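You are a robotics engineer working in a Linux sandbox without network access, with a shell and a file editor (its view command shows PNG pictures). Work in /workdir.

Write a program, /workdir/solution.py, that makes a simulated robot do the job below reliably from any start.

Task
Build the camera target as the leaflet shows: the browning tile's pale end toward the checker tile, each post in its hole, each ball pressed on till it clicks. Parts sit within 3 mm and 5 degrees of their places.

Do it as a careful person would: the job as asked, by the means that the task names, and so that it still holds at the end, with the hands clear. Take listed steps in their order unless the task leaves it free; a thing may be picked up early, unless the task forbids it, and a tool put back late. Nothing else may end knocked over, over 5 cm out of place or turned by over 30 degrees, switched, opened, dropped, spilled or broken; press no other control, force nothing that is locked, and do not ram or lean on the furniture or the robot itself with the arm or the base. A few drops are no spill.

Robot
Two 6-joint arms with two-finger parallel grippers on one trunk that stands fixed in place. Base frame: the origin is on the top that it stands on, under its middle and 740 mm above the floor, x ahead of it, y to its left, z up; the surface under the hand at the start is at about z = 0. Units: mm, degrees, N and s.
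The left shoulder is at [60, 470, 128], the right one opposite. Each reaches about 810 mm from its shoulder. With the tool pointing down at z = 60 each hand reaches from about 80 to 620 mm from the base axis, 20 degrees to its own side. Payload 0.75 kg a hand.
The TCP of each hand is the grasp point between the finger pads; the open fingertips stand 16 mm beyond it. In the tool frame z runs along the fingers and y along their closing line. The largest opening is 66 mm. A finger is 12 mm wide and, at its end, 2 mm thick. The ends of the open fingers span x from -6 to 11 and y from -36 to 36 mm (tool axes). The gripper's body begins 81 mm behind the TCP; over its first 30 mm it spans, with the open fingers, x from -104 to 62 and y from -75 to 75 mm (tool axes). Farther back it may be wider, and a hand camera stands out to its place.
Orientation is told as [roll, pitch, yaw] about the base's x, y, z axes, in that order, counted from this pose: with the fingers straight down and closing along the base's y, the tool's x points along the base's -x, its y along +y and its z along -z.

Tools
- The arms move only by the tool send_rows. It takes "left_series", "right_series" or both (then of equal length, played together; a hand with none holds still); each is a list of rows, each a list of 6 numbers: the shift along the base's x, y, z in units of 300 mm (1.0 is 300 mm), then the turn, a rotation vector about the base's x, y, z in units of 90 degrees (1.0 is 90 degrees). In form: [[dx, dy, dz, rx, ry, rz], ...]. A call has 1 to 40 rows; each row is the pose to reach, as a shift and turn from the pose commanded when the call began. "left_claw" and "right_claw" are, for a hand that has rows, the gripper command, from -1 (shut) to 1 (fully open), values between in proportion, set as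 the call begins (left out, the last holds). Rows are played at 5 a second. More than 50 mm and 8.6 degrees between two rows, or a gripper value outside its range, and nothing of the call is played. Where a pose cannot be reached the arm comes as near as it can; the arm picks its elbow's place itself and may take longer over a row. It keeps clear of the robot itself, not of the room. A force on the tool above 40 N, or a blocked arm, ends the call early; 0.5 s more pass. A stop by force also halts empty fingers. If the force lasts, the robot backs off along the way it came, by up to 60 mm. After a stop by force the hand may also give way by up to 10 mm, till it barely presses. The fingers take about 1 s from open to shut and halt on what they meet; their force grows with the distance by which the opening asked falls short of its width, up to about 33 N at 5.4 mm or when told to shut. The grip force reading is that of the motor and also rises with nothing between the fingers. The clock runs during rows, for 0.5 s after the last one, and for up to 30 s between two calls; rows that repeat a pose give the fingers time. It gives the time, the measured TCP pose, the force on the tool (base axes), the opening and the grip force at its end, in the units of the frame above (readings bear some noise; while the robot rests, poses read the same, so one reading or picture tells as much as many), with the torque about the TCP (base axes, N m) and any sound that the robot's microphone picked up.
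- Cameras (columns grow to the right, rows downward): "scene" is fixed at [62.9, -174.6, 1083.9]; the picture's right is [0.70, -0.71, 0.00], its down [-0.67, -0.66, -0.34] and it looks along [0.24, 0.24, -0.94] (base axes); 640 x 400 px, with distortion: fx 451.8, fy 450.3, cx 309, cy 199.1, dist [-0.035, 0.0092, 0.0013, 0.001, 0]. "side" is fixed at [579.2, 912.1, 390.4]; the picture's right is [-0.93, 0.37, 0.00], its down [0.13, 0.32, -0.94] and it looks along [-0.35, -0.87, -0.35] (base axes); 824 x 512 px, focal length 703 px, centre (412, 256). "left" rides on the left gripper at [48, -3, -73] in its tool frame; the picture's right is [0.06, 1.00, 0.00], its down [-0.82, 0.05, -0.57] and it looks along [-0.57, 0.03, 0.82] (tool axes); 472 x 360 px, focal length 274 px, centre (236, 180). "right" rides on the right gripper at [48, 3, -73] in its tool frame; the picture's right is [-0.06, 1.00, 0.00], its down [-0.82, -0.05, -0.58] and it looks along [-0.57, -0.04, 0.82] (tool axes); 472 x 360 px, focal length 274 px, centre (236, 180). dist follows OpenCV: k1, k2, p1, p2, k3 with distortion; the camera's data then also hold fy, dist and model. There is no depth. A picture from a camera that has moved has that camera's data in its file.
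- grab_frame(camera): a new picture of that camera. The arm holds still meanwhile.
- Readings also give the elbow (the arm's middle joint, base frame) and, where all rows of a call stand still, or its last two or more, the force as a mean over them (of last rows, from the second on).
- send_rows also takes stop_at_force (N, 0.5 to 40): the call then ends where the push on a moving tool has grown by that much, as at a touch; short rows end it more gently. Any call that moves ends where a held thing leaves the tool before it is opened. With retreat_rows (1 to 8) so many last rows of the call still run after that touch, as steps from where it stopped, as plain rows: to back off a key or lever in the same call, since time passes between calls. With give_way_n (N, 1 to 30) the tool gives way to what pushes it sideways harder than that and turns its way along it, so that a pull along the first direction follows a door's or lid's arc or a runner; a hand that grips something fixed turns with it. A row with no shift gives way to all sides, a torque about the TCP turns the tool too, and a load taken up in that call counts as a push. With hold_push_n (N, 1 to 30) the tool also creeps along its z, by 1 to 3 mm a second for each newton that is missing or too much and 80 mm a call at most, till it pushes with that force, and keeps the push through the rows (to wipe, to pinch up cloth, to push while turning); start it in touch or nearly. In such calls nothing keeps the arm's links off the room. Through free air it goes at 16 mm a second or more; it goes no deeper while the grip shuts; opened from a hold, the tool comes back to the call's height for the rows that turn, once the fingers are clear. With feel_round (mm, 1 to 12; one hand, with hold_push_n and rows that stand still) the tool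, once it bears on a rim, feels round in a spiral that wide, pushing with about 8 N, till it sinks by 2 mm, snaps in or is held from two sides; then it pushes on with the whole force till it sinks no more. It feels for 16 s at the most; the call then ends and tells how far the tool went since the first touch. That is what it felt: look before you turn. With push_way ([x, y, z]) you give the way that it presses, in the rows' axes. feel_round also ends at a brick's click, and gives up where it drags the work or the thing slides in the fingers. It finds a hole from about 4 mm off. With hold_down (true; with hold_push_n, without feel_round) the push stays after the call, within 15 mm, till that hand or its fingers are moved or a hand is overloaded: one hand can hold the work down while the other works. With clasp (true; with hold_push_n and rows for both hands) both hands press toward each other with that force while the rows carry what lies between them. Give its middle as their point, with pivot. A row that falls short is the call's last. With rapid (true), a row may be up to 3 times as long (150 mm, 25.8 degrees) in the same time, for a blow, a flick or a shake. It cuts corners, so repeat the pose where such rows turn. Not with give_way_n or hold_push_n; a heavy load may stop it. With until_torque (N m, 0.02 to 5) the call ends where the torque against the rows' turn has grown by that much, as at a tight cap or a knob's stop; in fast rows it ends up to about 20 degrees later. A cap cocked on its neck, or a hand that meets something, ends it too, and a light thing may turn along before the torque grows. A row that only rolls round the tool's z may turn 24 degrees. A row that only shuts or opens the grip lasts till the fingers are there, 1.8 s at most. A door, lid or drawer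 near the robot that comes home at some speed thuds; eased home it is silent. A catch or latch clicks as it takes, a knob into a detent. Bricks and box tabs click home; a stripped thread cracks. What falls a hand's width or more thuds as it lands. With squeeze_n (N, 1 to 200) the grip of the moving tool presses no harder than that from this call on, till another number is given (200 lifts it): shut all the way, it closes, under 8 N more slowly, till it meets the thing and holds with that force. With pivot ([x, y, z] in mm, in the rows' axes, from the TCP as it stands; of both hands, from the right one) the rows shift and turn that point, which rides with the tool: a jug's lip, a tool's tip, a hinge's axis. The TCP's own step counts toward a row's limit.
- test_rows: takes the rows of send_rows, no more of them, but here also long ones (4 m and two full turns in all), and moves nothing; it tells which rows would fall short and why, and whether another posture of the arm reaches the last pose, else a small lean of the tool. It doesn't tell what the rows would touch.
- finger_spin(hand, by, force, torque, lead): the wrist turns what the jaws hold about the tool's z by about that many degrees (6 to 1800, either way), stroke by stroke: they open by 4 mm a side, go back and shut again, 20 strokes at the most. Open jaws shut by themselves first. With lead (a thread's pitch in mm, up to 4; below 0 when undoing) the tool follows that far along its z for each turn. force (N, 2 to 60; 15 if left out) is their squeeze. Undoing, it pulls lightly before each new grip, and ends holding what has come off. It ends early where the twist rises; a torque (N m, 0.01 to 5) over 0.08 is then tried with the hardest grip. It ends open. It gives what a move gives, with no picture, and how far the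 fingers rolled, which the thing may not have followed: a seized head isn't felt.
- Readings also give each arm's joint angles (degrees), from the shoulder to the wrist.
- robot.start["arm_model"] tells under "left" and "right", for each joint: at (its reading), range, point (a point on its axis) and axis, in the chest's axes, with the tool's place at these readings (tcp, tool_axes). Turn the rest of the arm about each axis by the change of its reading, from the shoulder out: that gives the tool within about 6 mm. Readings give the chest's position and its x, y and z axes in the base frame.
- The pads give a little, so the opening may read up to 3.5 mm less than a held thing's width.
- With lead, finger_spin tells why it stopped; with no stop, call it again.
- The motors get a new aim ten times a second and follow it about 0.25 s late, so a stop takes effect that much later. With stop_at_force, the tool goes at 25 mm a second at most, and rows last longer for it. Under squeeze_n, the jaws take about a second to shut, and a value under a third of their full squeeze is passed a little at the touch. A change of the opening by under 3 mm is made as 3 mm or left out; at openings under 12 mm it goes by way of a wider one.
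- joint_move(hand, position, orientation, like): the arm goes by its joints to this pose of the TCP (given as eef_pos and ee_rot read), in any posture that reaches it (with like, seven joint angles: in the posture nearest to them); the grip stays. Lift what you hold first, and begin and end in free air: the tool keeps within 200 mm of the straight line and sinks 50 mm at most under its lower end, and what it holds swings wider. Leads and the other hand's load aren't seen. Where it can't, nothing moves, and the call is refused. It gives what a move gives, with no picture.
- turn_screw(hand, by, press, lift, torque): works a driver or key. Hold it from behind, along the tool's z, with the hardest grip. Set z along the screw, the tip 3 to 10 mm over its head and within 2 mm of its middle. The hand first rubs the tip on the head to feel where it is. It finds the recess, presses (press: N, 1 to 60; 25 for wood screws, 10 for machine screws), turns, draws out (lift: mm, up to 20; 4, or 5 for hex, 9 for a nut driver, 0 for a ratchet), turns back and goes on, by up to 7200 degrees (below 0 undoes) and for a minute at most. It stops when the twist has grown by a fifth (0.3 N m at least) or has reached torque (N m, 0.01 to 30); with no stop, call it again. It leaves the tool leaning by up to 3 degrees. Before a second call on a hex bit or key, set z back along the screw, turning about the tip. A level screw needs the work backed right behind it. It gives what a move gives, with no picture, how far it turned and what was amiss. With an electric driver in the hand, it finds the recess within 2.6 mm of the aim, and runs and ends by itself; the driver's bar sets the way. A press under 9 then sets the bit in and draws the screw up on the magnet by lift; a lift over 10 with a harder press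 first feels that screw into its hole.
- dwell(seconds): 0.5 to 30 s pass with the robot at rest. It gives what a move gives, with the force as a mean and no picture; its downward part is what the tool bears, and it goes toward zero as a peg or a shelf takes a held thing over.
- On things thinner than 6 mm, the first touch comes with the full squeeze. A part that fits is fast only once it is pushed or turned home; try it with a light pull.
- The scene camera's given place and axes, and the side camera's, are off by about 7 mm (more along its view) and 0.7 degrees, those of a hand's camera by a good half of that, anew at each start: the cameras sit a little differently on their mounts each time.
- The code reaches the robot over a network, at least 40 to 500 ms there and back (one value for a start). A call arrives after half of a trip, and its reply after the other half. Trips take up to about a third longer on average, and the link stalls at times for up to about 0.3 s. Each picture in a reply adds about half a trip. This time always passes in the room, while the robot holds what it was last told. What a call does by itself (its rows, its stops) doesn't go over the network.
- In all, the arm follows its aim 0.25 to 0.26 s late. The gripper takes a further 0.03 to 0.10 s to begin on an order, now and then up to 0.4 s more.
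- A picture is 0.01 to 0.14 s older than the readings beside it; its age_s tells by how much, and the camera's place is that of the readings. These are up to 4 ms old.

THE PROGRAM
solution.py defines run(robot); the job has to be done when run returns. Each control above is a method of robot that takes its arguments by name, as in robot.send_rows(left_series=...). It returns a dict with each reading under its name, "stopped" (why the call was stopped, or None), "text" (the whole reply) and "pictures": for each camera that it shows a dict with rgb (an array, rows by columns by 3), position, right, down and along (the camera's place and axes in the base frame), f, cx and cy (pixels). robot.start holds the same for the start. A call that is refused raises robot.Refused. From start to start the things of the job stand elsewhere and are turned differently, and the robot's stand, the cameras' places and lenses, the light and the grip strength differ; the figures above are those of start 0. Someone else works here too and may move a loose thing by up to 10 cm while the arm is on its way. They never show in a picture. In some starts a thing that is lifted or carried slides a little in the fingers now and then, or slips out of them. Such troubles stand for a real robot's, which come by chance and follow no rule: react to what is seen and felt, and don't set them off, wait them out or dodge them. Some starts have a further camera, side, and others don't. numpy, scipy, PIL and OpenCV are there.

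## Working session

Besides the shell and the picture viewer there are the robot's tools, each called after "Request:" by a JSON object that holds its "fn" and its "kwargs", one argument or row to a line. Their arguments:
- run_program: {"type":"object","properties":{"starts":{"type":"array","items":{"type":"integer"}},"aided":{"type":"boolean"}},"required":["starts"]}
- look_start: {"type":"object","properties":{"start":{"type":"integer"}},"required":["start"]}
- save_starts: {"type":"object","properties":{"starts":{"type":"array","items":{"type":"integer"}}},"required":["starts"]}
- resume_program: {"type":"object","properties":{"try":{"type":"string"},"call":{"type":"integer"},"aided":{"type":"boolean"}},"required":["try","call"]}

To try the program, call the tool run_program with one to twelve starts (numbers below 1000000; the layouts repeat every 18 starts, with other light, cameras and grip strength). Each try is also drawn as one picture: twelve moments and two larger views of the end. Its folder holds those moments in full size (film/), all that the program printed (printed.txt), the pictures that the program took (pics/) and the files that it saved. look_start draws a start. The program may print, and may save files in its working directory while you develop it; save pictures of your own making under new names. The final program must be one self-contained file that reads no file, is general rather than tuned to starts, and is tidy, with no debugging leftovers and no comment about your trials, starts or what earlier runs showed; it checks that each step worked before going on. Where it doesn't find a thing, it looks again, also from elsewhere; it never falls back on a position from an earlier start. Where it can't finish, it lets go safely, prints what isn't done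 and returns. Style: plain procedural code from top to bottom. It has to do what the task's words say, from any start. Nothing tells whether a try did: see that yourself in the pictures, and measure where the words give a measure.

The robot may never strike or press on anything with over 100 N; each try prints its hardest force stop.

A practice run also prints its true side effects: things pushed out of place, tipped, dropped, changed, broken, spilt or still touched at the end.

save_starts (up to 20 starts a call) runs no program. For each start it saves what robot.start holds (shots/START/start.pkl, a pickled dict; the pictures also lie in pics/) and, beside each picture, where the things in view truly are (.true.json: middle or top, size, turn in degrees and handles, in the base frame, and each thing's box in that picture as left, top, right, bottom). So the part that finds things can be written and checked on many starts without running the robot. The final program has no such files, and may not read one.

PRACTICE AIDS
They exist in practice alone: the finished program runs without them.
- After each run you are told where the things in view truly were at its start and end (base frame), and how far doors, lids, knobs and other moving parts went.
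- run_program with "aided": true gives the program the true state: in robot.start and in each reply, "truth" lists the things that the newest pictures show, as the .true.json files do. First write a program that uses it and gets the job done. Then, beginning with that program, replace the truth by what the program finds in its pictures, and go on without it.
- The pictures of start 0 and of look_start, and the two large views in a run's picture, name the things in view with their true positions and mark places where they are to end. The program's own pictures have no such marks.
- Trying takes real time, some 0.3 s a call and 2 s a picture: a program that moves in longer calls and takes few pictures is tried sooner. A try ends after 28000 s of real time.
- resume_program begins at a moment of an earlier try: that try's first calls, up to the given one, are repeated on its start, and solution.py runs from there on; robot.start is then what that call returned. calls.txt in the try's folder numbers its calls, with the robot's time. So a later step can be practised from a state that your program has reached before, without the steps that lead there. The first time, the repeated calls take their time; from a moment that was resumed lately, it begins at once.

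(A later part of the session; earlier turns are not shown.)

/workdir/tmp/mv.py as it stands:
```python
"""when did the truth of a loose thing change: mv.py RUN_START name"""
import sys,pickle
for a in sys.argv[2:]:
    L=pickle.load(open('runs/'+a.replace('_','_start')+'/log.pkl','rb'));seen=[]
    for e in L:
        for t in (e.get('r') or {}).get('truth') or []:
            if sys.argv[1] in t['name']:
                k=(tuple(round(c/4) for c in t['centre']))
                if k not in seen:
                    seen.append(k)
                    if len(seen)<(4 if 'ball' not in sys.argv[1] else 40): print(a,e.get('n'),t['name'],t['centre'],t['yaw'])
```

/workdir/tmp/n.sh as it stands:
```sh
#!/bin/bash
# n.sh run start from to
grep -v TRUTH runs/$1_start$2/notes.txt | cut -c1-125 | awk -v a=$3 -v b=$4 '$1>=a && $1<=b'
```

```bash
cd /workdir; ls; wc -l src/*; python tmp/mv.py ball 022_108; tmp/n.sh 022 108 280 355 | cut -c1-220 | head -120
```

```text
dev
pics
runs
shots
solution.py
src
start0
tmp
   58 src/a_head.py
   94 src/b_math.py
   99 src/c_motion.py
  327 src/d_fit.py
  128 src/e_room.py
  128 src/f_calib.py
  111 src/g_things.py
  136 src/h_find.py
  191 src/j_plan.py
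  253 src/k_handle.py
   70 src/m_main.py
 1595 total
022_108 None marker ball [480.0, 113.0, 14.0] -42.0
022_108 None marker ball [370.0, -215.0, 14.0] 179.0
022_108 None marker ball [147.0, -117.0, 14.0] -173.0
022_108 None marker ball [353.0, -310.0, 14.0] 15.0
022_108 None marker ball [452.0, -172.0, 14.0] -124.0
022_108 270 marker ball [148.0, -117.0, 44.0] -173.0
022_108 272 marker ball [196.0, 151.0, 190.0] -158.0
022_108 274 marker ball [215.0, 86.0, 110.0] -167.0
022_108 276 marker ball [215.0, 86.0, 89.0] -167.0
022_108 278 marker ball [216.0, 85.0, 82.0] -167.0
022_108 279 marker ball [216.0, 85.0, 76.0] -167.0
022_108 280 marker ball [216.0, 85.0, 73.0] -167.0
022_108 283 marker ball [216.0, 86.0, 73.0] -167.0
022_108 292 marker ball [435.0, -235.0, 14.0] -179.0
022_108 407 marker ball [436.0, -235.0, 48.0] -179.0
022_108 409 marker ball [182.0, 105.0, 161.0] 171.0
022_108 411 marker ball [198.0, 206.0, 123.0] 173.0
022_108 413 marker ball [199.0, 207.0, 106.0] 173.0
022_108 417 marker ball [202.0, 207.0, 97.0] 173.0
022_108 418 marker ball [202.0, 207.0, 89.0] 173.0
022_108 439 marker ball [449.0, -173.0, 46.0] -124.0
022_108 441 marker ball [220.0, 80.0, 188.0] -89.0
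022_108 443 marker ball [265.0, 92.0, 140.0] -102.0
022_108 445 marker ball [265.0, 93.0, 118.0] -102.0
022_108 447 marker ball [265.0, 93.0, 112.0] -102.0
022_108 448 marker ball [265.0, 93.0, 104.0] -102.0
022_108 453 marker ball [265.0, 91.0, 101.0] -102.0
022_108 454 marker ball [264.0, 90.0, 101.0] -103.0
022_108 467 marker ball [351.0, -311.0, 48.0] 15.0
022_108 469 marker ball [183.0, 88.0, 177.0] -75.0
022_108 471 marker ball [258.0, 150.0, 154.0] -68.0
022_108 473 marker ball [259.0, 152.0, 136.0] -68.0
022_108 474 marker ball [257.0, 152.0, 134.0] -68.0
022_108 475 marker ball [257.0, 152.0, 133.0] -68.0
022_108 476 marker ball [257.0, 152.0, 127.0] -68.0
022_108 477 marker ball [258.0, 152.0, 119.0] -68.0
022_108 478 marker ball [258.0, 152.0, 117.0] -68.0
022_108 498 marker ball [478.0, 114.0, 45.0] -43.0
022_108 499 marker ball [478.0, 114.0, 46.0] -43.0
280    lower [-0.5  0.4  0.8]
281    lower [-0.3  0.3  0.7]
282    press 8 [-0.3  0.4  0.5]
283    press 12 [-0.3  0.7  0.4]
284    press 16 [-0.4  1.  -0.7]
288    refit ball m1.00 s0.75 [-0.4  0.9 -0.8 -0.  -0.   0. ]
288    miss [-0.4  0.9 -0.8 -0.  -0.   0. ]
289 PLAN ball [ 372.1 -213.9   15. ] -> yellow post right 45.0 cost 8.9 572.3
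291    refit ball m0.77 s1.00 [-0.3  0.2 -0.   0.   0.  -0. ]
291    neck 1.44 170
293    refit ball m0.25 s1.00 [ 3.6 -0.8 -1.8  0.  -0.  -0. ]
293 SETBACK the ball isn't where it was
343    leaflet 0.5783484098303784
343    cand block [349.4 432.1  19.7] 0  1.00 True [1.0, 1.0, 1.0, 1.0]
343    cand block [349.3 432.1  19.7] 0  1.00 True [1.0, 1.0, 1.0, 1.0]
343    cand block [345.5 399.3  26.9] 3  0.94 True [0.87, 0.56, 0.95, 0.94]
343    cand block [353.4 461.1  11.9] 3  0.84 True [0.67, 0.53, 0.56, 1.0]
343    cand strip [ 301.7 -148.5    7.3] 0  1.00 True [1.0, 1.0, 1.0, 1.0]
343    cand strip [ 301.6 -148.7    7.4] 0  1.00 True [1.0, 1.0, 1.0, 1.0]
343    cand strip [125.5 169.8   8.1] 0  0.73 True [0.97]
343    cand strip [130.  132.2   8.2] 0  0.64 True [0.77]
343    cand checker tile [136.7 227.3  38. ] 0 on 1.16 True [0.96, 0.95, 0.93]
343    cand browning tile [149.4 122.1  38. ] 0 on 1.19 True [0.97, 0.99, 0.99, 0.99]
343    cand red post [244.  272.5  22. ] 0 on 1.13 True [0.96, 0.8, 0.9, 0.87]
343    cand blue post [258.4 153.4  22. ] 0 on 1.11 True [0.85, 0.92, 0.91]
343    cand green post [265.6  93.8  22. ] 0 on 1.07 True [0.68, 0.85, 0.88, 0.86]
343    cand yellow post [201.6 206.9  22. ] 0 on 1.17 True [0.95, 0.98, 0.89, 0.96]
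343    cand purple post [216.   87.8  22. ] 0 on 1.20 True [1.0, 1.0, 0.84, 0.99]
343    cand ball [216.   87.8  73.5] 0 on 0.94 True [0.45, 0.5, 0.5, 0.98]
343    cand ball [ 454.  -168.7   12.6] 0  0.84 True [0.7, 0.69, 0.83, 0.84]
343    cand ball [ 453.2 -170.6   14.8] 0  0.84 False [0.7, 0.8, 0.83, 0.84]
343    cand ball [ 439.1 -233.3   12.9] 0  0.83 True [0.66, 0.77, 0.76, 0.9]
343    cand ball [479.9 113.4  13. ] 0  0.81 True [0.73, 0.72, 0.84, 0.78]
343    cand ball [480.  113.4  13. ] 0  0.81 False [0.75, 0.72, 0.84, 0.78]
343    cand ball [ 354.  -306.3   14. ] 0  0.78 True [0.67, 0.8, 0.72, 0.76]
343    cand ball [ 354.  -306.2   14. ] 0  0.78 False [0.69, 0.81, 0.71, 0.75]
343    cand ball [528.8  89.3  15.6] 0  0.60 True [0.7]
343    cand ball [260.4 157.4 117.9] 0  0.60 True [0.7, 0.22]
343 STOCK lacking [] placed 8
343 PLAN ball [ 454.  -168.7   15. ] -> yellow post right 45.0 cost 9.2 659.5
345    refit ball m0.71 s1.00 [ 1.1 -4.6 -7.6  0.   0.  -0. ]
345    neck 1.12 245
347    refit ball m0.48 s1.00 [ 5.1 -1.2 -1.2  0.   0.   0. ]
347 SETBACK the ball isn't where it was
```

```bash
cd /workdir; tmp/n.sh 022 108 343 445 | grep -v cand | cut -c1-200 | head -70; cat tmp/v6.py; ls runs/022_start108* ; ls runs/022_start108*/pics | sed -n 1,400p | tr '\n' ' ' | head -c 3000
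```

```text
343    leaflet 0.5783484098303784
343 STOCK lacking [] placed 8
343 PLAN ball [ 454.  -168.7   15. ] -> yellow post right 45.0 cost 9.2 659.5
345    refit ball m0.71 s1.00 [ 1.1 -4.6 -7.6  0.   0.  -0. ]
345    neck 1.12 245
347    refit ball m0.48 s1.00 [ 5.1 -1.2 -1.2  0.   0.   0. ]
347 SETBACK the ball isn't where it was
397    leaflet 0.590984651838752
397 STOCK lacking [] placed 8
397 PLAN ball [ 438.6 -233.9   15. ] -> yellow post right 45.0 cost 9.3 773.4
399    refit ball m0.73 s1.00 [-1.1  0.3 -4.5  0.   0.  -0. ]
399    neck 1.12 155
401    refit ball m0.81 s1.00 [-0.2  0.7  4.6 -0.  -0.  -0. ]
404    refit ball m0.83 s1.00 [-0.2 -0.5 -0.4  0.  -0.   0. ]
406    gap 22.1
408    held ball m0.75 s0.58 [ 0.8 -0.7 -1.3 -0.   0.  -0. ]
410    refit plate m1.00 s0.21 [-0.2  0.5 -0.1  0.   0.   0. ]
412    held ball m0.82 s0.58 [ 0.3  0.1 -0.2  0.  -0.   0. ]
412    refit plate m1.00 s0.11 [-0.1 -0.3 -0.3 -0.  -0.  -0.1]
412    refit yello m1.00 s0.23 [ 0.1 -0.1  0.   0.2  0.1 -0. ]
416    held ball m0.82 s0.58 [-0.  -0.   0.1 -0.  -0.  -0. ]
416    refit plate m1.00 s0.11 [ 0.4 -0.   0.2  0.  -0.   0. ]
416    refit yello m0.91 s0.39 [ 0.2 -0.4  0.   0.3 -0.1  0. ]
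417    at [ 0.6 -0.1 11.5] [0. 0.]
418    lower [ 0.3 -0.   4. ]
419    lower [0.6 0.1 1.8]
420    lower [0.4 0.3 1.7]
421    press 8 [0.5 0.6 1.6]
422    press 12 [0.4 0.3 1.4]
423    press 16 [ 0.2 -0.   0.3]
427    refit ball m1.00 s0.81 [ 0.5  1.2  0.1 -0.   0.  -0. ]
427    miss [ 0.5  1.2  0.1 -0.   0.  -0. ]
427 PLAN ball [ 455.8 -170.3   15. ] -> green post right 15.0 cost 4.9 857.7
429    refit ball m0.71 s1.00 [ 0.5  2.  -9.6 -0.   0.  -0. ]
429    neck 1.05 130
431    refit ball m0.92 s1.00 [-1.9 -1.3  7.9 -0.   0.  -0. ]
433    refit ball m0.92 s1.00 [-0.5 -0.4  1.  -0.   0.  -0. ]
438    gap 21.8
440    held ball m0.93 s0.60 [ 0.4  0.3 -0.3 -0.   0.  -0. ]
442    refit plate m1.00 s0.15 [-0.1 -0.1 -0.1  0.  -0.  -0. ]
444    held ball m1.00 s0.58 [ 0.1  0.  -0.   0.   0.   0. ]
444    refit plate m1.00 s0.12 [ 0.  -0.1  0.3  0.   0.   0. ]
444    refit green m0.92 s0.85 [-0.1  0.1 -0.1 -0.1  0.1 -0. ]
import sys;sys.path.insert(0,'dev')
from dv import *
ims=[];C={}
for a in sys.argv[1:]:
    d,n=a.split(':');n=int(n);d='runs/'+d.replace('_','_start')
    if d not in C: C[d]=load(d)
    L,arms,V=C[d];v=[v for v in V if v['n']<=n][-1];n=v['n']
    F=[e for e in L if e['k']=='fit' and e['n']==n]
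    items=[(SHAPES[e['name']],e['res']['pose'] if e['what']=='refit' else hand_pose(v['arm'],v['q'])@e['res']['pose']) for e in F]
    im=draw(v,camera_pose(v),items,1 if len(sys.argv)>3 else 2);cv2.putText(im,a.split(':')[0]+':%d'%n,(5,15),0,.5,(255,255,0));ims.append(im)
show('tmp/a.png',ims,3)
calls.txt
film
film.png
log.pkl
notes.txt
pics
printed.txt
solution.py
000_left.json 000_left.png 000_right.json 000_right.png 000_scene.json 000_scene.png 000_side.json 000_side.png 005_left.json 005_left.png 007_left.json 007_left.png 010_left.json 010_left.png 012_left.json 012_left.png 015_left.json 015_left.png 017_left.json 017_left.png 020_left.json 020_left.png 022_left.json 022_left.png 025_left.json 025_left.png 027_left.json 027_left.png 031_right.json 031_right.png 034_right.json 034_right.png 036_right.json 036_right.png 039_right.json 039_right.png 041_right.json 041_right.png 044_right.json 044_right.png 046_right.json 046_right.png 049_right.json 049_right.png 051_right.json 051_right.png 054_right.json 054_right.png 058_left.json 058_left.png 060_left.json 060_left.png 063_left.json 063_left.png 066_left.json 066_left.png 068_left.json 068_left.png 073_right.json 073_right.png 075_right.json 075_right.png 078_right.json 078_right.png 080_right.json 080_right.png 083_right.json 083_right.png 087_left.json 087_left.png 089_left.json 089_left.png 093_left.json 093_left.png 098_left.json 098_left.png 100_left.json 100_left.png 103_left.json 103_left.png 106_left.json 106_left.png 118_left.json 118_left.png 122_right.json 122_right.png 124_right.json 124_right.png 126_right.json 126_right.png 134_right.json 134_right.png 136_right.json 136_right.png 138_right.json 138_right.png 140_right.json 140_right.png 152_right.json 152_right.png 155_left.json 155_left.png 157_left.json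 157_left.png 160_left.json 160_left.png 164_left.json 164_left.png 166_left.json 166_left.png 168_left.json 168_left.png 170_left.json 170_left.png 180_left.json 180_left.png 183_left.json 183_left.png 185_left.json 185_left.png 187_left.json 187_left.png 191_left.json 191_left.png 193_left.json 193_left.png 195_left.json 195_left.png 198_left.json 198_left.png 207_left.json 207_left.png 210_left.json 210_left.png 212_left.json 212_left.png 214_left.json 214_left.png 219_left.json 219_left.png 221_left.json 221_left.png 224_left.json 224_left.png 226_left.json 226_left.png 235_left.json 235_left.png 238_left.json 238_left.png 240_left.json 240_left.png 243_left.json 243_left.png 250_left.json 250_left.png 252_left.json 252_left.png 255_left.json 255_left.png 258_left.json 258_left.png 267_left.json 267_left.png 270_left.json 270_left.png 272_left.json 272_left.png 275_left.json 275_left.png 280_left.json 280_left.png 282_left.json 282_left.png 285_left.json 285_left.png 288_left.json 288_left.png 297_left.json 297_left.png 300_left.json 300_left.png 302_left.json 302_left.png 304_left.json 304_left.png 309_left.json 309_left.png 311_left.json 311_left.png 313_left.json 313_left.png 315_left.json 315_left.png 327_left.json 327_left.png 330_right.json 330_right.png 333_right.json 333_right.png 343_left.json 343_left.png 345_left.json 345_left.png 347_left.json 347_left.png 349_left.json 349_left.png 352_left.json 352_left.png 354_left.json 354_left.png 356_left.json 356_left.png 358_left.json 358_left.png 360_left.json 360_left.png 362
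```

```bash
cd /workdir; cat src/k_handle.py
```

```text
# ---------------------------------------------------------------- looking closely

def refit(view, thing, things, spread, least_seen=0.15):
    """Correct a thing's pose from a picture. Returns whether it is near there, or None if that place is hidden."""
    name, mask = thing["name"], hidden(view, things, thing)
    prior = level(thing["pose"], PLATE_HEIGHT) if name == "plate" else thing["pose"]
    fitter = best_fit if name == "plate" or "on" in thing else loose_fit
    result = fitter(view, camera_pose(view), name, prior, spread, mask)
    note("refit", thing, result)
    if result["seen"] <= least_seen:
        return None
    if max(result["match"], evidence(view, name, result, mask)) <= 0.62:
        return False
    thing["pose"] = result["pose"]
    return True


def refit_plate(view, things, spread):
    found = refit(view, things[0], things, [spread, spread, 0.5, 0.08, 0.08, spread / 5], 0.04)
    carry_along(things)
    return found


def refit_held(view, spread):
    """Correct the held part's pose in the fingers from a picture. Returns whether it was seen there."""
    thing = view["held"]
    result = loose_fit(view, view["arm"]["camera"], thing["name"], thing["in_hand"], spread, finger_mask(view))
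    note("held", dict(thing, pose=thing["in_hand"]), result)
    if result["match"] > 0.45:
        thing["in_hand"] = result["pose"]
    return result["match"] > 0.45


def neck_pose(view, ball):
    """A loose ball's pose: fallen over if its neck shows as a dark lobe beside it, else upright."""
    camera, centre = camera_pose(view), ball["pose"][:3, 3]
    sight = unit(centre - camera[:3, 3])
    poses = [shift(*centre) @ turn("z", yaw) @ turn("y", BALL_FALL) for yaw in range(0, 360, 5)]
    ways = unit(np.cross(sight, np.cross(sight, [pose[:3, 2] for pose in poses])))
    rings = project(view, apply(inv(camera), [centre + (BALL_RADIUS + out) * ways for out in (1.5, 7)]))
    lobe, beyond = ndimage.uniform_filter1d(sample(view["rgb"], rings).mean(axis=2), 5, mode="wrap")
    contrast = np.min([beyond, np.roll(lobe, 10), np.roll(lobe, -10)], axis=0) / (lobe + 1)
    contrast[ways[:, 2] < -0.4] = 0  # there a slanted view shows an upright ball's neck
    note("neck", contrast.max().round(2), 5 * contrast.argmax())
    return poses[contrast.argmax()] if contrast.max() > 1.55 else shift(*centre)


def inspect(arm, thing, tool, things, opening=None):
    """Before the hand goes down to a tool pose, see from above that a thing is still there."""
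    solids = solids_of([other for other in things if other is not arm["held"]])
    near = joints_for(arm, tool)
    point = (middle(thing) + tool[:3, 3]) / 2
    for distance, tilts in ((230, (0, -15)), (230, (15, 30)), (300, (0, 15, 30)), (260, (45,))):
        postures = viewpoints(arm, point, distance, solids, tilts)
        if postures:
            travel(arm, min(postures, key=lambda q: norm((q - near) * [2, 2, 2, 2, 2, 1])), solids, opening)
            view = look(arm)
            if refit_plate(view, things, 3) if thing is things[0] else refit(view, thing, things, [8, 8, 5, 1, 1, 4]):
                return view
    raise Setback(f"the {thing['name']} isn't where it was")


# ---------------------------------------------------------------- picking up

def grip(arm, opening):
    return send(arm, [arm["aim"]] * 5, opening)


def holds(arm, name, grasp):
    return -5 < arm["gap"] - opening_for(name, grasp) < 4


def let_go(arm):
    """Ease off, open the fingers and draw them back."""
    follow(arm, [arm["q"]])
    thing, arm["held"] = arm["held"], None
    grip(arm, opening_for(thing["name"], inv(thing["in_hand"]), 12))
    follow(arm, straight(arm, hand_pose(arm), hand_pose(arm) @ shift(z=-50), 12))


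def pick(plan, things):
    """Take a part as planned; a ball that doesn't lie as was thought is left for a new plan."""
    arm, thing, grasp = plan["arm"], plan["thing"], plan["grasp"]
    name = thing["name"]
    view = inspect(arm, thing, thing["pose"] @ grasp, things, plan["opening"])
    if name == "ball" and lean(inv(thing["pose"]) @ (seen := neck_pose(view, thing))) > 20:
        thing["pose"] = seen
        return
    travel(arm, joints_for(arm, thing["pose"] @ grasp @ shift(z=-50)), solids_of(things))
    for back in (25, 0):
        if not refit(look(arm), thing, things, [5, 5, 3, 1, 1, 4]):
            raise Setback(f"the {name} isn't where it was")
        settle(arm, thing["pose"] @ grasp @ shift(z=-back), 0.7 + back / 20)
    grip(arm, 0)
    note("gap", arm)
    if not holds(arm, name, grasp):
        raise Setback(f"the fingers missed the {name}")
    taken_at = hand_pose(arm)
    arm["held"], arm["tries"], thing["in_hand"] = thing, 0, inv(taken_at) @ thing["pose"]
    follow(arm, straight(arm, taken_at, shift(z=35) @ taken_at, 12))
    if not refit_held(look(arm), [3, 1.5, 3, 1, 4, 1]):
        follow(arm, straight(arm, hand_pose(arm), taken_at, 6))
        let_go(arm)
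        raise Setback(f"the {name} isn't in the fingers as it should be")


# ---------------------------------------------------------------- putting in place

def aim_at(arm, goal, height=0):
    """The tool pose that holds the part at a height over a goal."""
    return shift(z=height) @ goal @ inv(arm["held"]["in_hand"])


def offset_from(arm, goal):
    """How far the held part is from a goal."""
    return difference(goal, hand_pose(arm) @ arm["held"]["in_hand"])[:3]


def goal_of(plan):
    return plan["on"]["pose"] @ plan["local"]


def held_as_planned(plan):
    thing = plan["arm"]["held"]
    return bool(thing) and norm(difference(plan["grasp"], inv(thing["in_hand"]))) < 10


def line_up(plan, things, height, aside=(0, 0)):
    """Look at the held part and at its place, and bring the one to a height over the other."""
    arm, support = plan["arm"], plan["on"]
    view = look(arm)
    seen = refit_held(view, [1, 0.5, 1, 1, 3, 1]) or support is GROUND
    if not (seen and held_as_planned(plan)):
        raise Setback(f"the {plan['thing']['name']} has slid in the fingers")
    if support is not GROUND and refit_plate(view, things, 1.5) is False:
        raise Setback("the plate isn't where it was")
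    if support["name"] in HOLES:
        refit(view, support, things, [0.7, 0.7, 0.3, 1, 1, 1], 0.05)
    settle(arm, shift(*aside) @ aim_at(arm, goal_of(plan), height), 0.7 + height / 40)


def lower(arm, goal, height):
    """Lower the held part to a height over its goal. Returns the height that it got to."""
    aim = shift(*offset_from(arm, goal)[:2].clip(-0.5, 0.5)) @ aim_at(arm, goal, height)
    follow(arm, straight(arm, hand_pose(arm), aim, 1.5))
    note("lower", offset_from(arm, goal))
    return offset_from(arm, goal)[2]


def press(arm, goal, force):
    """Press the held part down where it is. Returns its height over the goal."""
    aim = shift(*offset_from(arm, goal)[:2]) @ aim_at(arm, goal)
    follow(arm, [joints_for(arm, aim)] * 2, push=force)
    note("press", force, offset_from(arm, goal))
    return offset_from(arm, goal)[2]


def corner_first(arm, goal, corner):
    """Joints that dip one corner of a tile into its pocket, draw it against the rim and level the tile."""
    half = np.array(TILE_HALF[arm["held"]["name"]])
    pivot, slopes = shift(*corner * half, -TILE_HEIGHT), np.degrees(4.5 / (2 * half)) * corner
    poses = [hand_pose(arm)]
    for outward, height, tilt in ((-2.2, 7, 1), (-2.2, 1.2, 1), (2, 1.2, 1), (2, 0.8, 0.5), (2, 0, 0), (0, -1.5, 0)):
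        tipped = shift(*outward * corner, height) @ turn("y", tilt * slopes[0]) @ turn("x", -tilt * slopes[1])
        poses.append(aim_at(arm, goal @ pivot @ tipped @ inv(pivot)))
    return [q for start, end in zip(poses, poses[1:]) for q in straight(arm, start, end, 1.2)]


def seat_tile(arm, goal, attempt):
    """Set a tile into its pocket, leading with another corner at each attempt."""
    paths = [corner_first(arm, goal, corner) for corner in np.array([(1, 1), (-1, -1), (1, -1), (-1, 1)])]
    rooms = [min(map(joint_room, path)) for path in paths]
    paths = [path for path, room in zip(paths, rooms) if room >= min(max(rooms), 0)]
    follow(arm, paths[attempt % len(paths)])
    note("corner", offset_from(arm, goal))
    return press(arm, goal, 4) < 1.3


def seat_round(arm, goal, entry):
    """Slide a post into its hole, or a ball onto its stud and press till it clicks."""
    if lower(arm, goal, entry - 4.5) > entry - 1.1 or lower(arm, goal, entry - 8) > entry - 3.5:
        return False
    lower(arm, goal, -1)
    if arm["held"]["name"] in HOLES:
        return press(arm, goal, 4) < 2 or press(arm, goal, 10) < 2
    for force in range(8, 33, 4):
        off = offset_from(arm, goal)
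        if not arm["clicked"] and abs(off[2] - 1) < 2.8 and norm(off[:2]) < 5:
            press(arm, goal, force)
    return arm["clicked"]


def seat(plan, things, entry):
    """Set the held part in its place; if it doesn't go in, lift it, look again and aim a little aside.

    The aims form a spiral round the spot where the part has sunk deepest. It is drawn out along the
    camera's view, where the pictures tell least. A ball can turn in the fingers unseen, so the first
    one for a post gets few attempts before it is gripped anew.
    """
    arm, name = plan["arm"], plan["thing"]["name"]
    attempts = 8 if name in POCKETS else 4 if name == "ball" and not plan["on"].get("missed") else 16
    sight = unit((goal_of(plan) - hand_pose(arm) @ arm["camera"])[:3, 3])[:2]
    arm["clicked"], centre, rim, first = False, np.zeros(2), None, 1
    for attempt in range(attempts):
        aside = turn("z", 137.5 * attempt)[:2, 0] * 0.42 * np.sqrt(max(attempt - first, 0))
        aside += 2 * (aside @ sight) * sight + centre
        line_up(plan, things, entry + 3, aside)
        goal = goal_of(plan)
        note("at", offset_from(arm, goal), aside)
        if seat_tile(arm, goal, attempt) if name in POCKETS else seat_round(arm, shift(*aside) @ goal, entry):
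            return
        reached = offset_from(arm, goal)
        rim = rim or reached[2]
        if name not in POCKETS and reached[2] < rim - 0.9:
            centre, rim, first = reached[:2], reached[2], attempt
        lower(arm, shift(*aside) @ goal, entry + 6)
    if name == "ball":
        plan["on"]["missed"], arm["tries"] = True, 2
    raise Setback(f"the {name} won't go into its place")


def place(plan, things):
    """Put the held part down as planned, let go and see that it stays there."""
    arm, thing, support = plan["arm"], plan["thing"], plan["on"]
    name, entry = thing["name"], 0
    if support is not GROUND:
        entry = RIM_HEIGHT if name in POCKETS else PIN_LENGTH if name in HOLES else STUD_LENGTH
        inspect(arm, things[0], aim_at(arm, goal_of(plan)), things)
    arm["tries"] += 1
    solids = solids_of([other for other in things if other is not thing])
    travel(arm, joints_for(arm, aim_at(arm, goal_of(plan), entry + 30)), solids)
    line_up(plan, things, entry + 10)
    if support is GROUND:
        lower(arm, goal_of(plan), -2)
    else:
        try:
            seat(plan, things, entry)
        except Setback:
            if not (name == "ball" and arm["clicked"]):
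                raise
        thing.update(on=support, local=plan["local"])
    thing["pose"] = goal_of(plan)
    let_go(arm)
    if not refit(look(arm), thing, things, [5, 5, 2, 1, 1, 4] if support is GROUND else np.ones(6)):
        raise Setback(f"the {name} isn't seen where it was put")
    miss = difference(goal_of(plan), thing["pose"])
    note("miss", miss)
    if support is things[0] and (norm(miss[:3]) > 3.5 or norm(miss[3:]) > 2.5):
        del thing["on"]
        raise Setback(f"the {name} doesn't sit right")
    carry_along(things)
```

```bash
cd /workdir; python tmp/v6.py 022_108:345 022_108:347 022_108:429 022_108:431 022_111:264 022_139:323; python tmp/mv.py ball 022_111 | head -30;  python tmp/mv.py ball 022_139 | head -40; python tmp/mv.py ball 022_157 | head -50
```

```text
022_111 None marker ball [173.0, 50.0, 14.0] -70.0
022_111 None marker ball [304.0, -494.0, 14.0] -86.0
022_111 None marker ball [516.0, 23.0, 14.0] 50.0
022_111 None marker ball [369.0, -238.0, 14.0] -30.0
022_111 None marker ball [371.0, -378.0, 14.0] 175.0
022_111 263 marker ball [222.0, 38.0, 14.0] -78.0
022_111 324 marker ball [370.0, -239.0, 48.0] -30.0
022_111 326 marker ball [343.0, -59.0, 179.0] -20.0
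022_111 328 marker ball [365.0, -87.0, 109.0] -17.0
022_111 330 marker ball [366.0, -85.0, 92.0] -17.0
022_111 331 marker ball [365.0, -85.0, 90.0] -17.0
022_111 333 marker ball [363.0, -85.0, 84.0] -16.0
022_111 335 marker ball [363.0, -86.0, 76.0] -16.0
022_111 336 marker ball [363.0, -85.0, 73.0] -16.0
022_111 342 marker ball [364.0, -86.0, 72.0] -16.0
022_111 355 marker ball [222.0, 38.0, 47.0] -78.0
022_111 357 marker ball [354.0, 40.0, 190.0] -111.0
022_111 359 marker ball [366.0, 33.0, 126.0] -111.0
022_111 361 marker ball [366.0, 33.0, 103.0] -112.0
022_111 363 marker ball [367.0, 33.0, 98.0] -112.0
022_111 365 marker ball [366.0, 34.0, 88.0] -112.0
022_111 371 marker ball [366.0, 35.0, 86.0] -112.0
022_111 384 marker ball [371.0, -379.0, 14.0] 175.0
022_111 385 marker ball [371.0, -379.0, 49.0] 175.0
022_111 387 marker ball [369.0, -60.0, 196.0] -159.0
022_111 389 marker ball [415.0, -87.0, 141.0] -156.0
022_111 391 marker ball [414.0, -87.0, 119.0] -156.0
022_111 393 marker ball [413.0, -87.0, 112.0] -155.0
022_111 394 marker ball [414.0, -88.0, 113.0] -155.0
022_111 395 marker ball [414.0, -87.0, 107.0] -155.0
022_139 None marker ball [153.0, -98.0, 14.0] -34.0
022_139 None marker ball [328.0, -172.0, 14.0] 126.0
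022_139 None marker ball [162.0, -302.0, 14.0] 153.0
022_139 None marker ball [323.0, -269.0, 14.0] -38.0
022_139 None marker ball [375.0, -196.0, 14.0] -28.0
022_139 298 marker ball [153.0, -98.0, 48.0] -34.0
022_139 300 marker ball [309.0, -68.0, 184.0] -68.0
022_139 302 marker ball [328.0, -95.0, 110.0] -62.0
022_139 304 marker ball [327.0, -95.0, 91.0] -62.0
022_139 306 marker ball [327.0, -96.0, 84.0] -62.0
022_139 307 marker ball [326.0, -96.0, 82.0] -62.0
022_139 309 marker ball [327.0, -95.0, 75.0] -62.0
022_139 310 marker ball [326.0, -95.0, 73.0] -62.0
022_139 322 marker ball [117.0, -283.0, 14.0] 153.0
022_139 323 marker ball [97.0, -274.0, 14.0] 153.0
022_139 381 marker ball [97.0, -275.0, 14.0] 153.0
022_139 382 marker ball [98.0, -274.0, 50.0] 153.0
022_139 384 marker ball [307.0, -8.0, 193.0] -22.0
022_139 386 marker ball [317.0, 23.0, 123.0] -10.0
022_139 388 marker ball [320.0, 25.0, 105.0] -10.0
022_139 392 marker ball [321.0, 25.0, 98.0] -10.0
022_139 393 marker ball [321.0, 24.0, 89.0] -11.0
022_139 411 marker ball [374.0, -198.0, 48.0] -28.0
022_139 412 marker ball [374.0, -197.0, 48.0] -28.0
022_139 413 marker ball [339.0, -72.0, 201.0] 32.0
022_139 415 marker ball [375.0, -94.0, 141.0] 19.0
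022_139 417 marker ball [375.0, -94.0, 121.0] 19.0
022_139 421 marker ball [375.0, -93.0, 113.0] 19.0
022_139 424 marker ball [376.0, -94.0, 112.0] 19.0
022_139 425 marker ball [377.0, -94.0, 105.0] 19.0
022_139 427 marker ball [377.0, -93.0, 102.0] 19.0
022_139 431 marker ball [376.0, -94.0, 101.0] 19.0
022_139 444 marker ball [327.0, -172.0, 47.0] 126.0
022_139 446 marker ball [329.0, -38.0, 208.0] 61.0
022_139 448 marker ball [375.0, -35.0, 155.0] 67.0
022_139 450 marker ball [375.0, -34.0, 134.0] 67.0
022_139 453 marker ball [374.0, -34.0, 123.0] 68.0
022_139 454 marker ball [373.0, -34.0, 127.0] 68.0
022_139 456 marker ball [374.0, -34.0, 131.0] 68.0
022_157 None marker ball [153.0, -98.0, 14.0] -34.0
022_157 None marker ball [328.0, -172.0, 14.0] 126.0
022_157 None marker ball [162.0, -302.0, 14.0] 153.0
022_157 None marker ball [323.0, -269.0, 14.0] -38.0
022_157 None marker ball [375.0, -196.0, 14.0] -28.0
022_157 294 marker ball [327.0, -174.0, 48.0] 126.0
022_157 296 marker ball [309.0, -71.0, 180.0] -175.0
022_157 298 marker ball [327.0, -95.0, 109.0] 173.0
022_157 300 marker ball [327.0, -95.0, 91.0] 173.0
022_157 302 marker ball [327.0, -95.0, 85.0] 173.0
022_157 304 marker ball [326.0, -96.0, 77.0] 173.0
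022_157 305 marker ball [326.0, -96.0, 73.0] 173.0
022_157 325 marker ball [153.0, -97.0, 46.0] -34.0
022_157 327 marker ball [313.0, 32.0, 189.0] -3.0
022_157 328 marker ball [312.0, 33.0, 190.0] -3.0
022_157 329 marker ball [325.0, 23.0, 124.0] -3.0
022_157 331 marker ball [322.0, 24.0, 104.0] -2.0
022_157 333 marker ball [323.0, 23.0, 97.0] -2.0
022_157 334 marker ball [322.0, 23.0, 96.0] -2.0
022_157 335 marker ball [322.0, 23.0, 90.0] -2.0
022_157 354 marker ball [162.0, -303.0, 48.0] 154.0
022_157 356 marker ball [333.0, -71.0, 196.0] 154.0
022_157 358 marker ball [378.0, -94.0, 137.0] 140.0
022_157 360 marker ball [378.0, -94.0, 121.0] 140.0
022_157 363 marker ball [377.0, -94.0, 114.0] 141.0
022_157 364 marker ball [378.0, -93.0, 113.0] 141.0
022_157 366 marker ball [376.0, -94.0, 105.0] 140.0
022_157 370 marker ball [377.0, -93.0, 102.0] 140.0
022_157 372 marker ball [376.0, -94.0, 101.0] 140.0
022_157 388 marker ball [323.0, -269.0, 48.0] -39.0
022_157 390 marker ball [333.0, -42.0, 204.0] -9.0
022_157 392 marker ball [376.0, -33.0, 155.0] -22.0
022_157 394 marker ball [374.0, -35.0, 132.0] -22.0
022_157 397 marker ball [375.0, -34.0, 126.0] -22.0
022_157 398 marker ball [375.0, -35.0, 119.0] -22.0
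022_157 399 marker ball [374.0, -35.0, 117.0] -22.0
022_157 406 marker ball [374.0, -34.0, 116.0] -22.0
022_157 411 marker ball [354.0, -251.0, 14.0] -28.0
022_157 412 marker ball [348.0, -269.0, 14.0] -27.0
```

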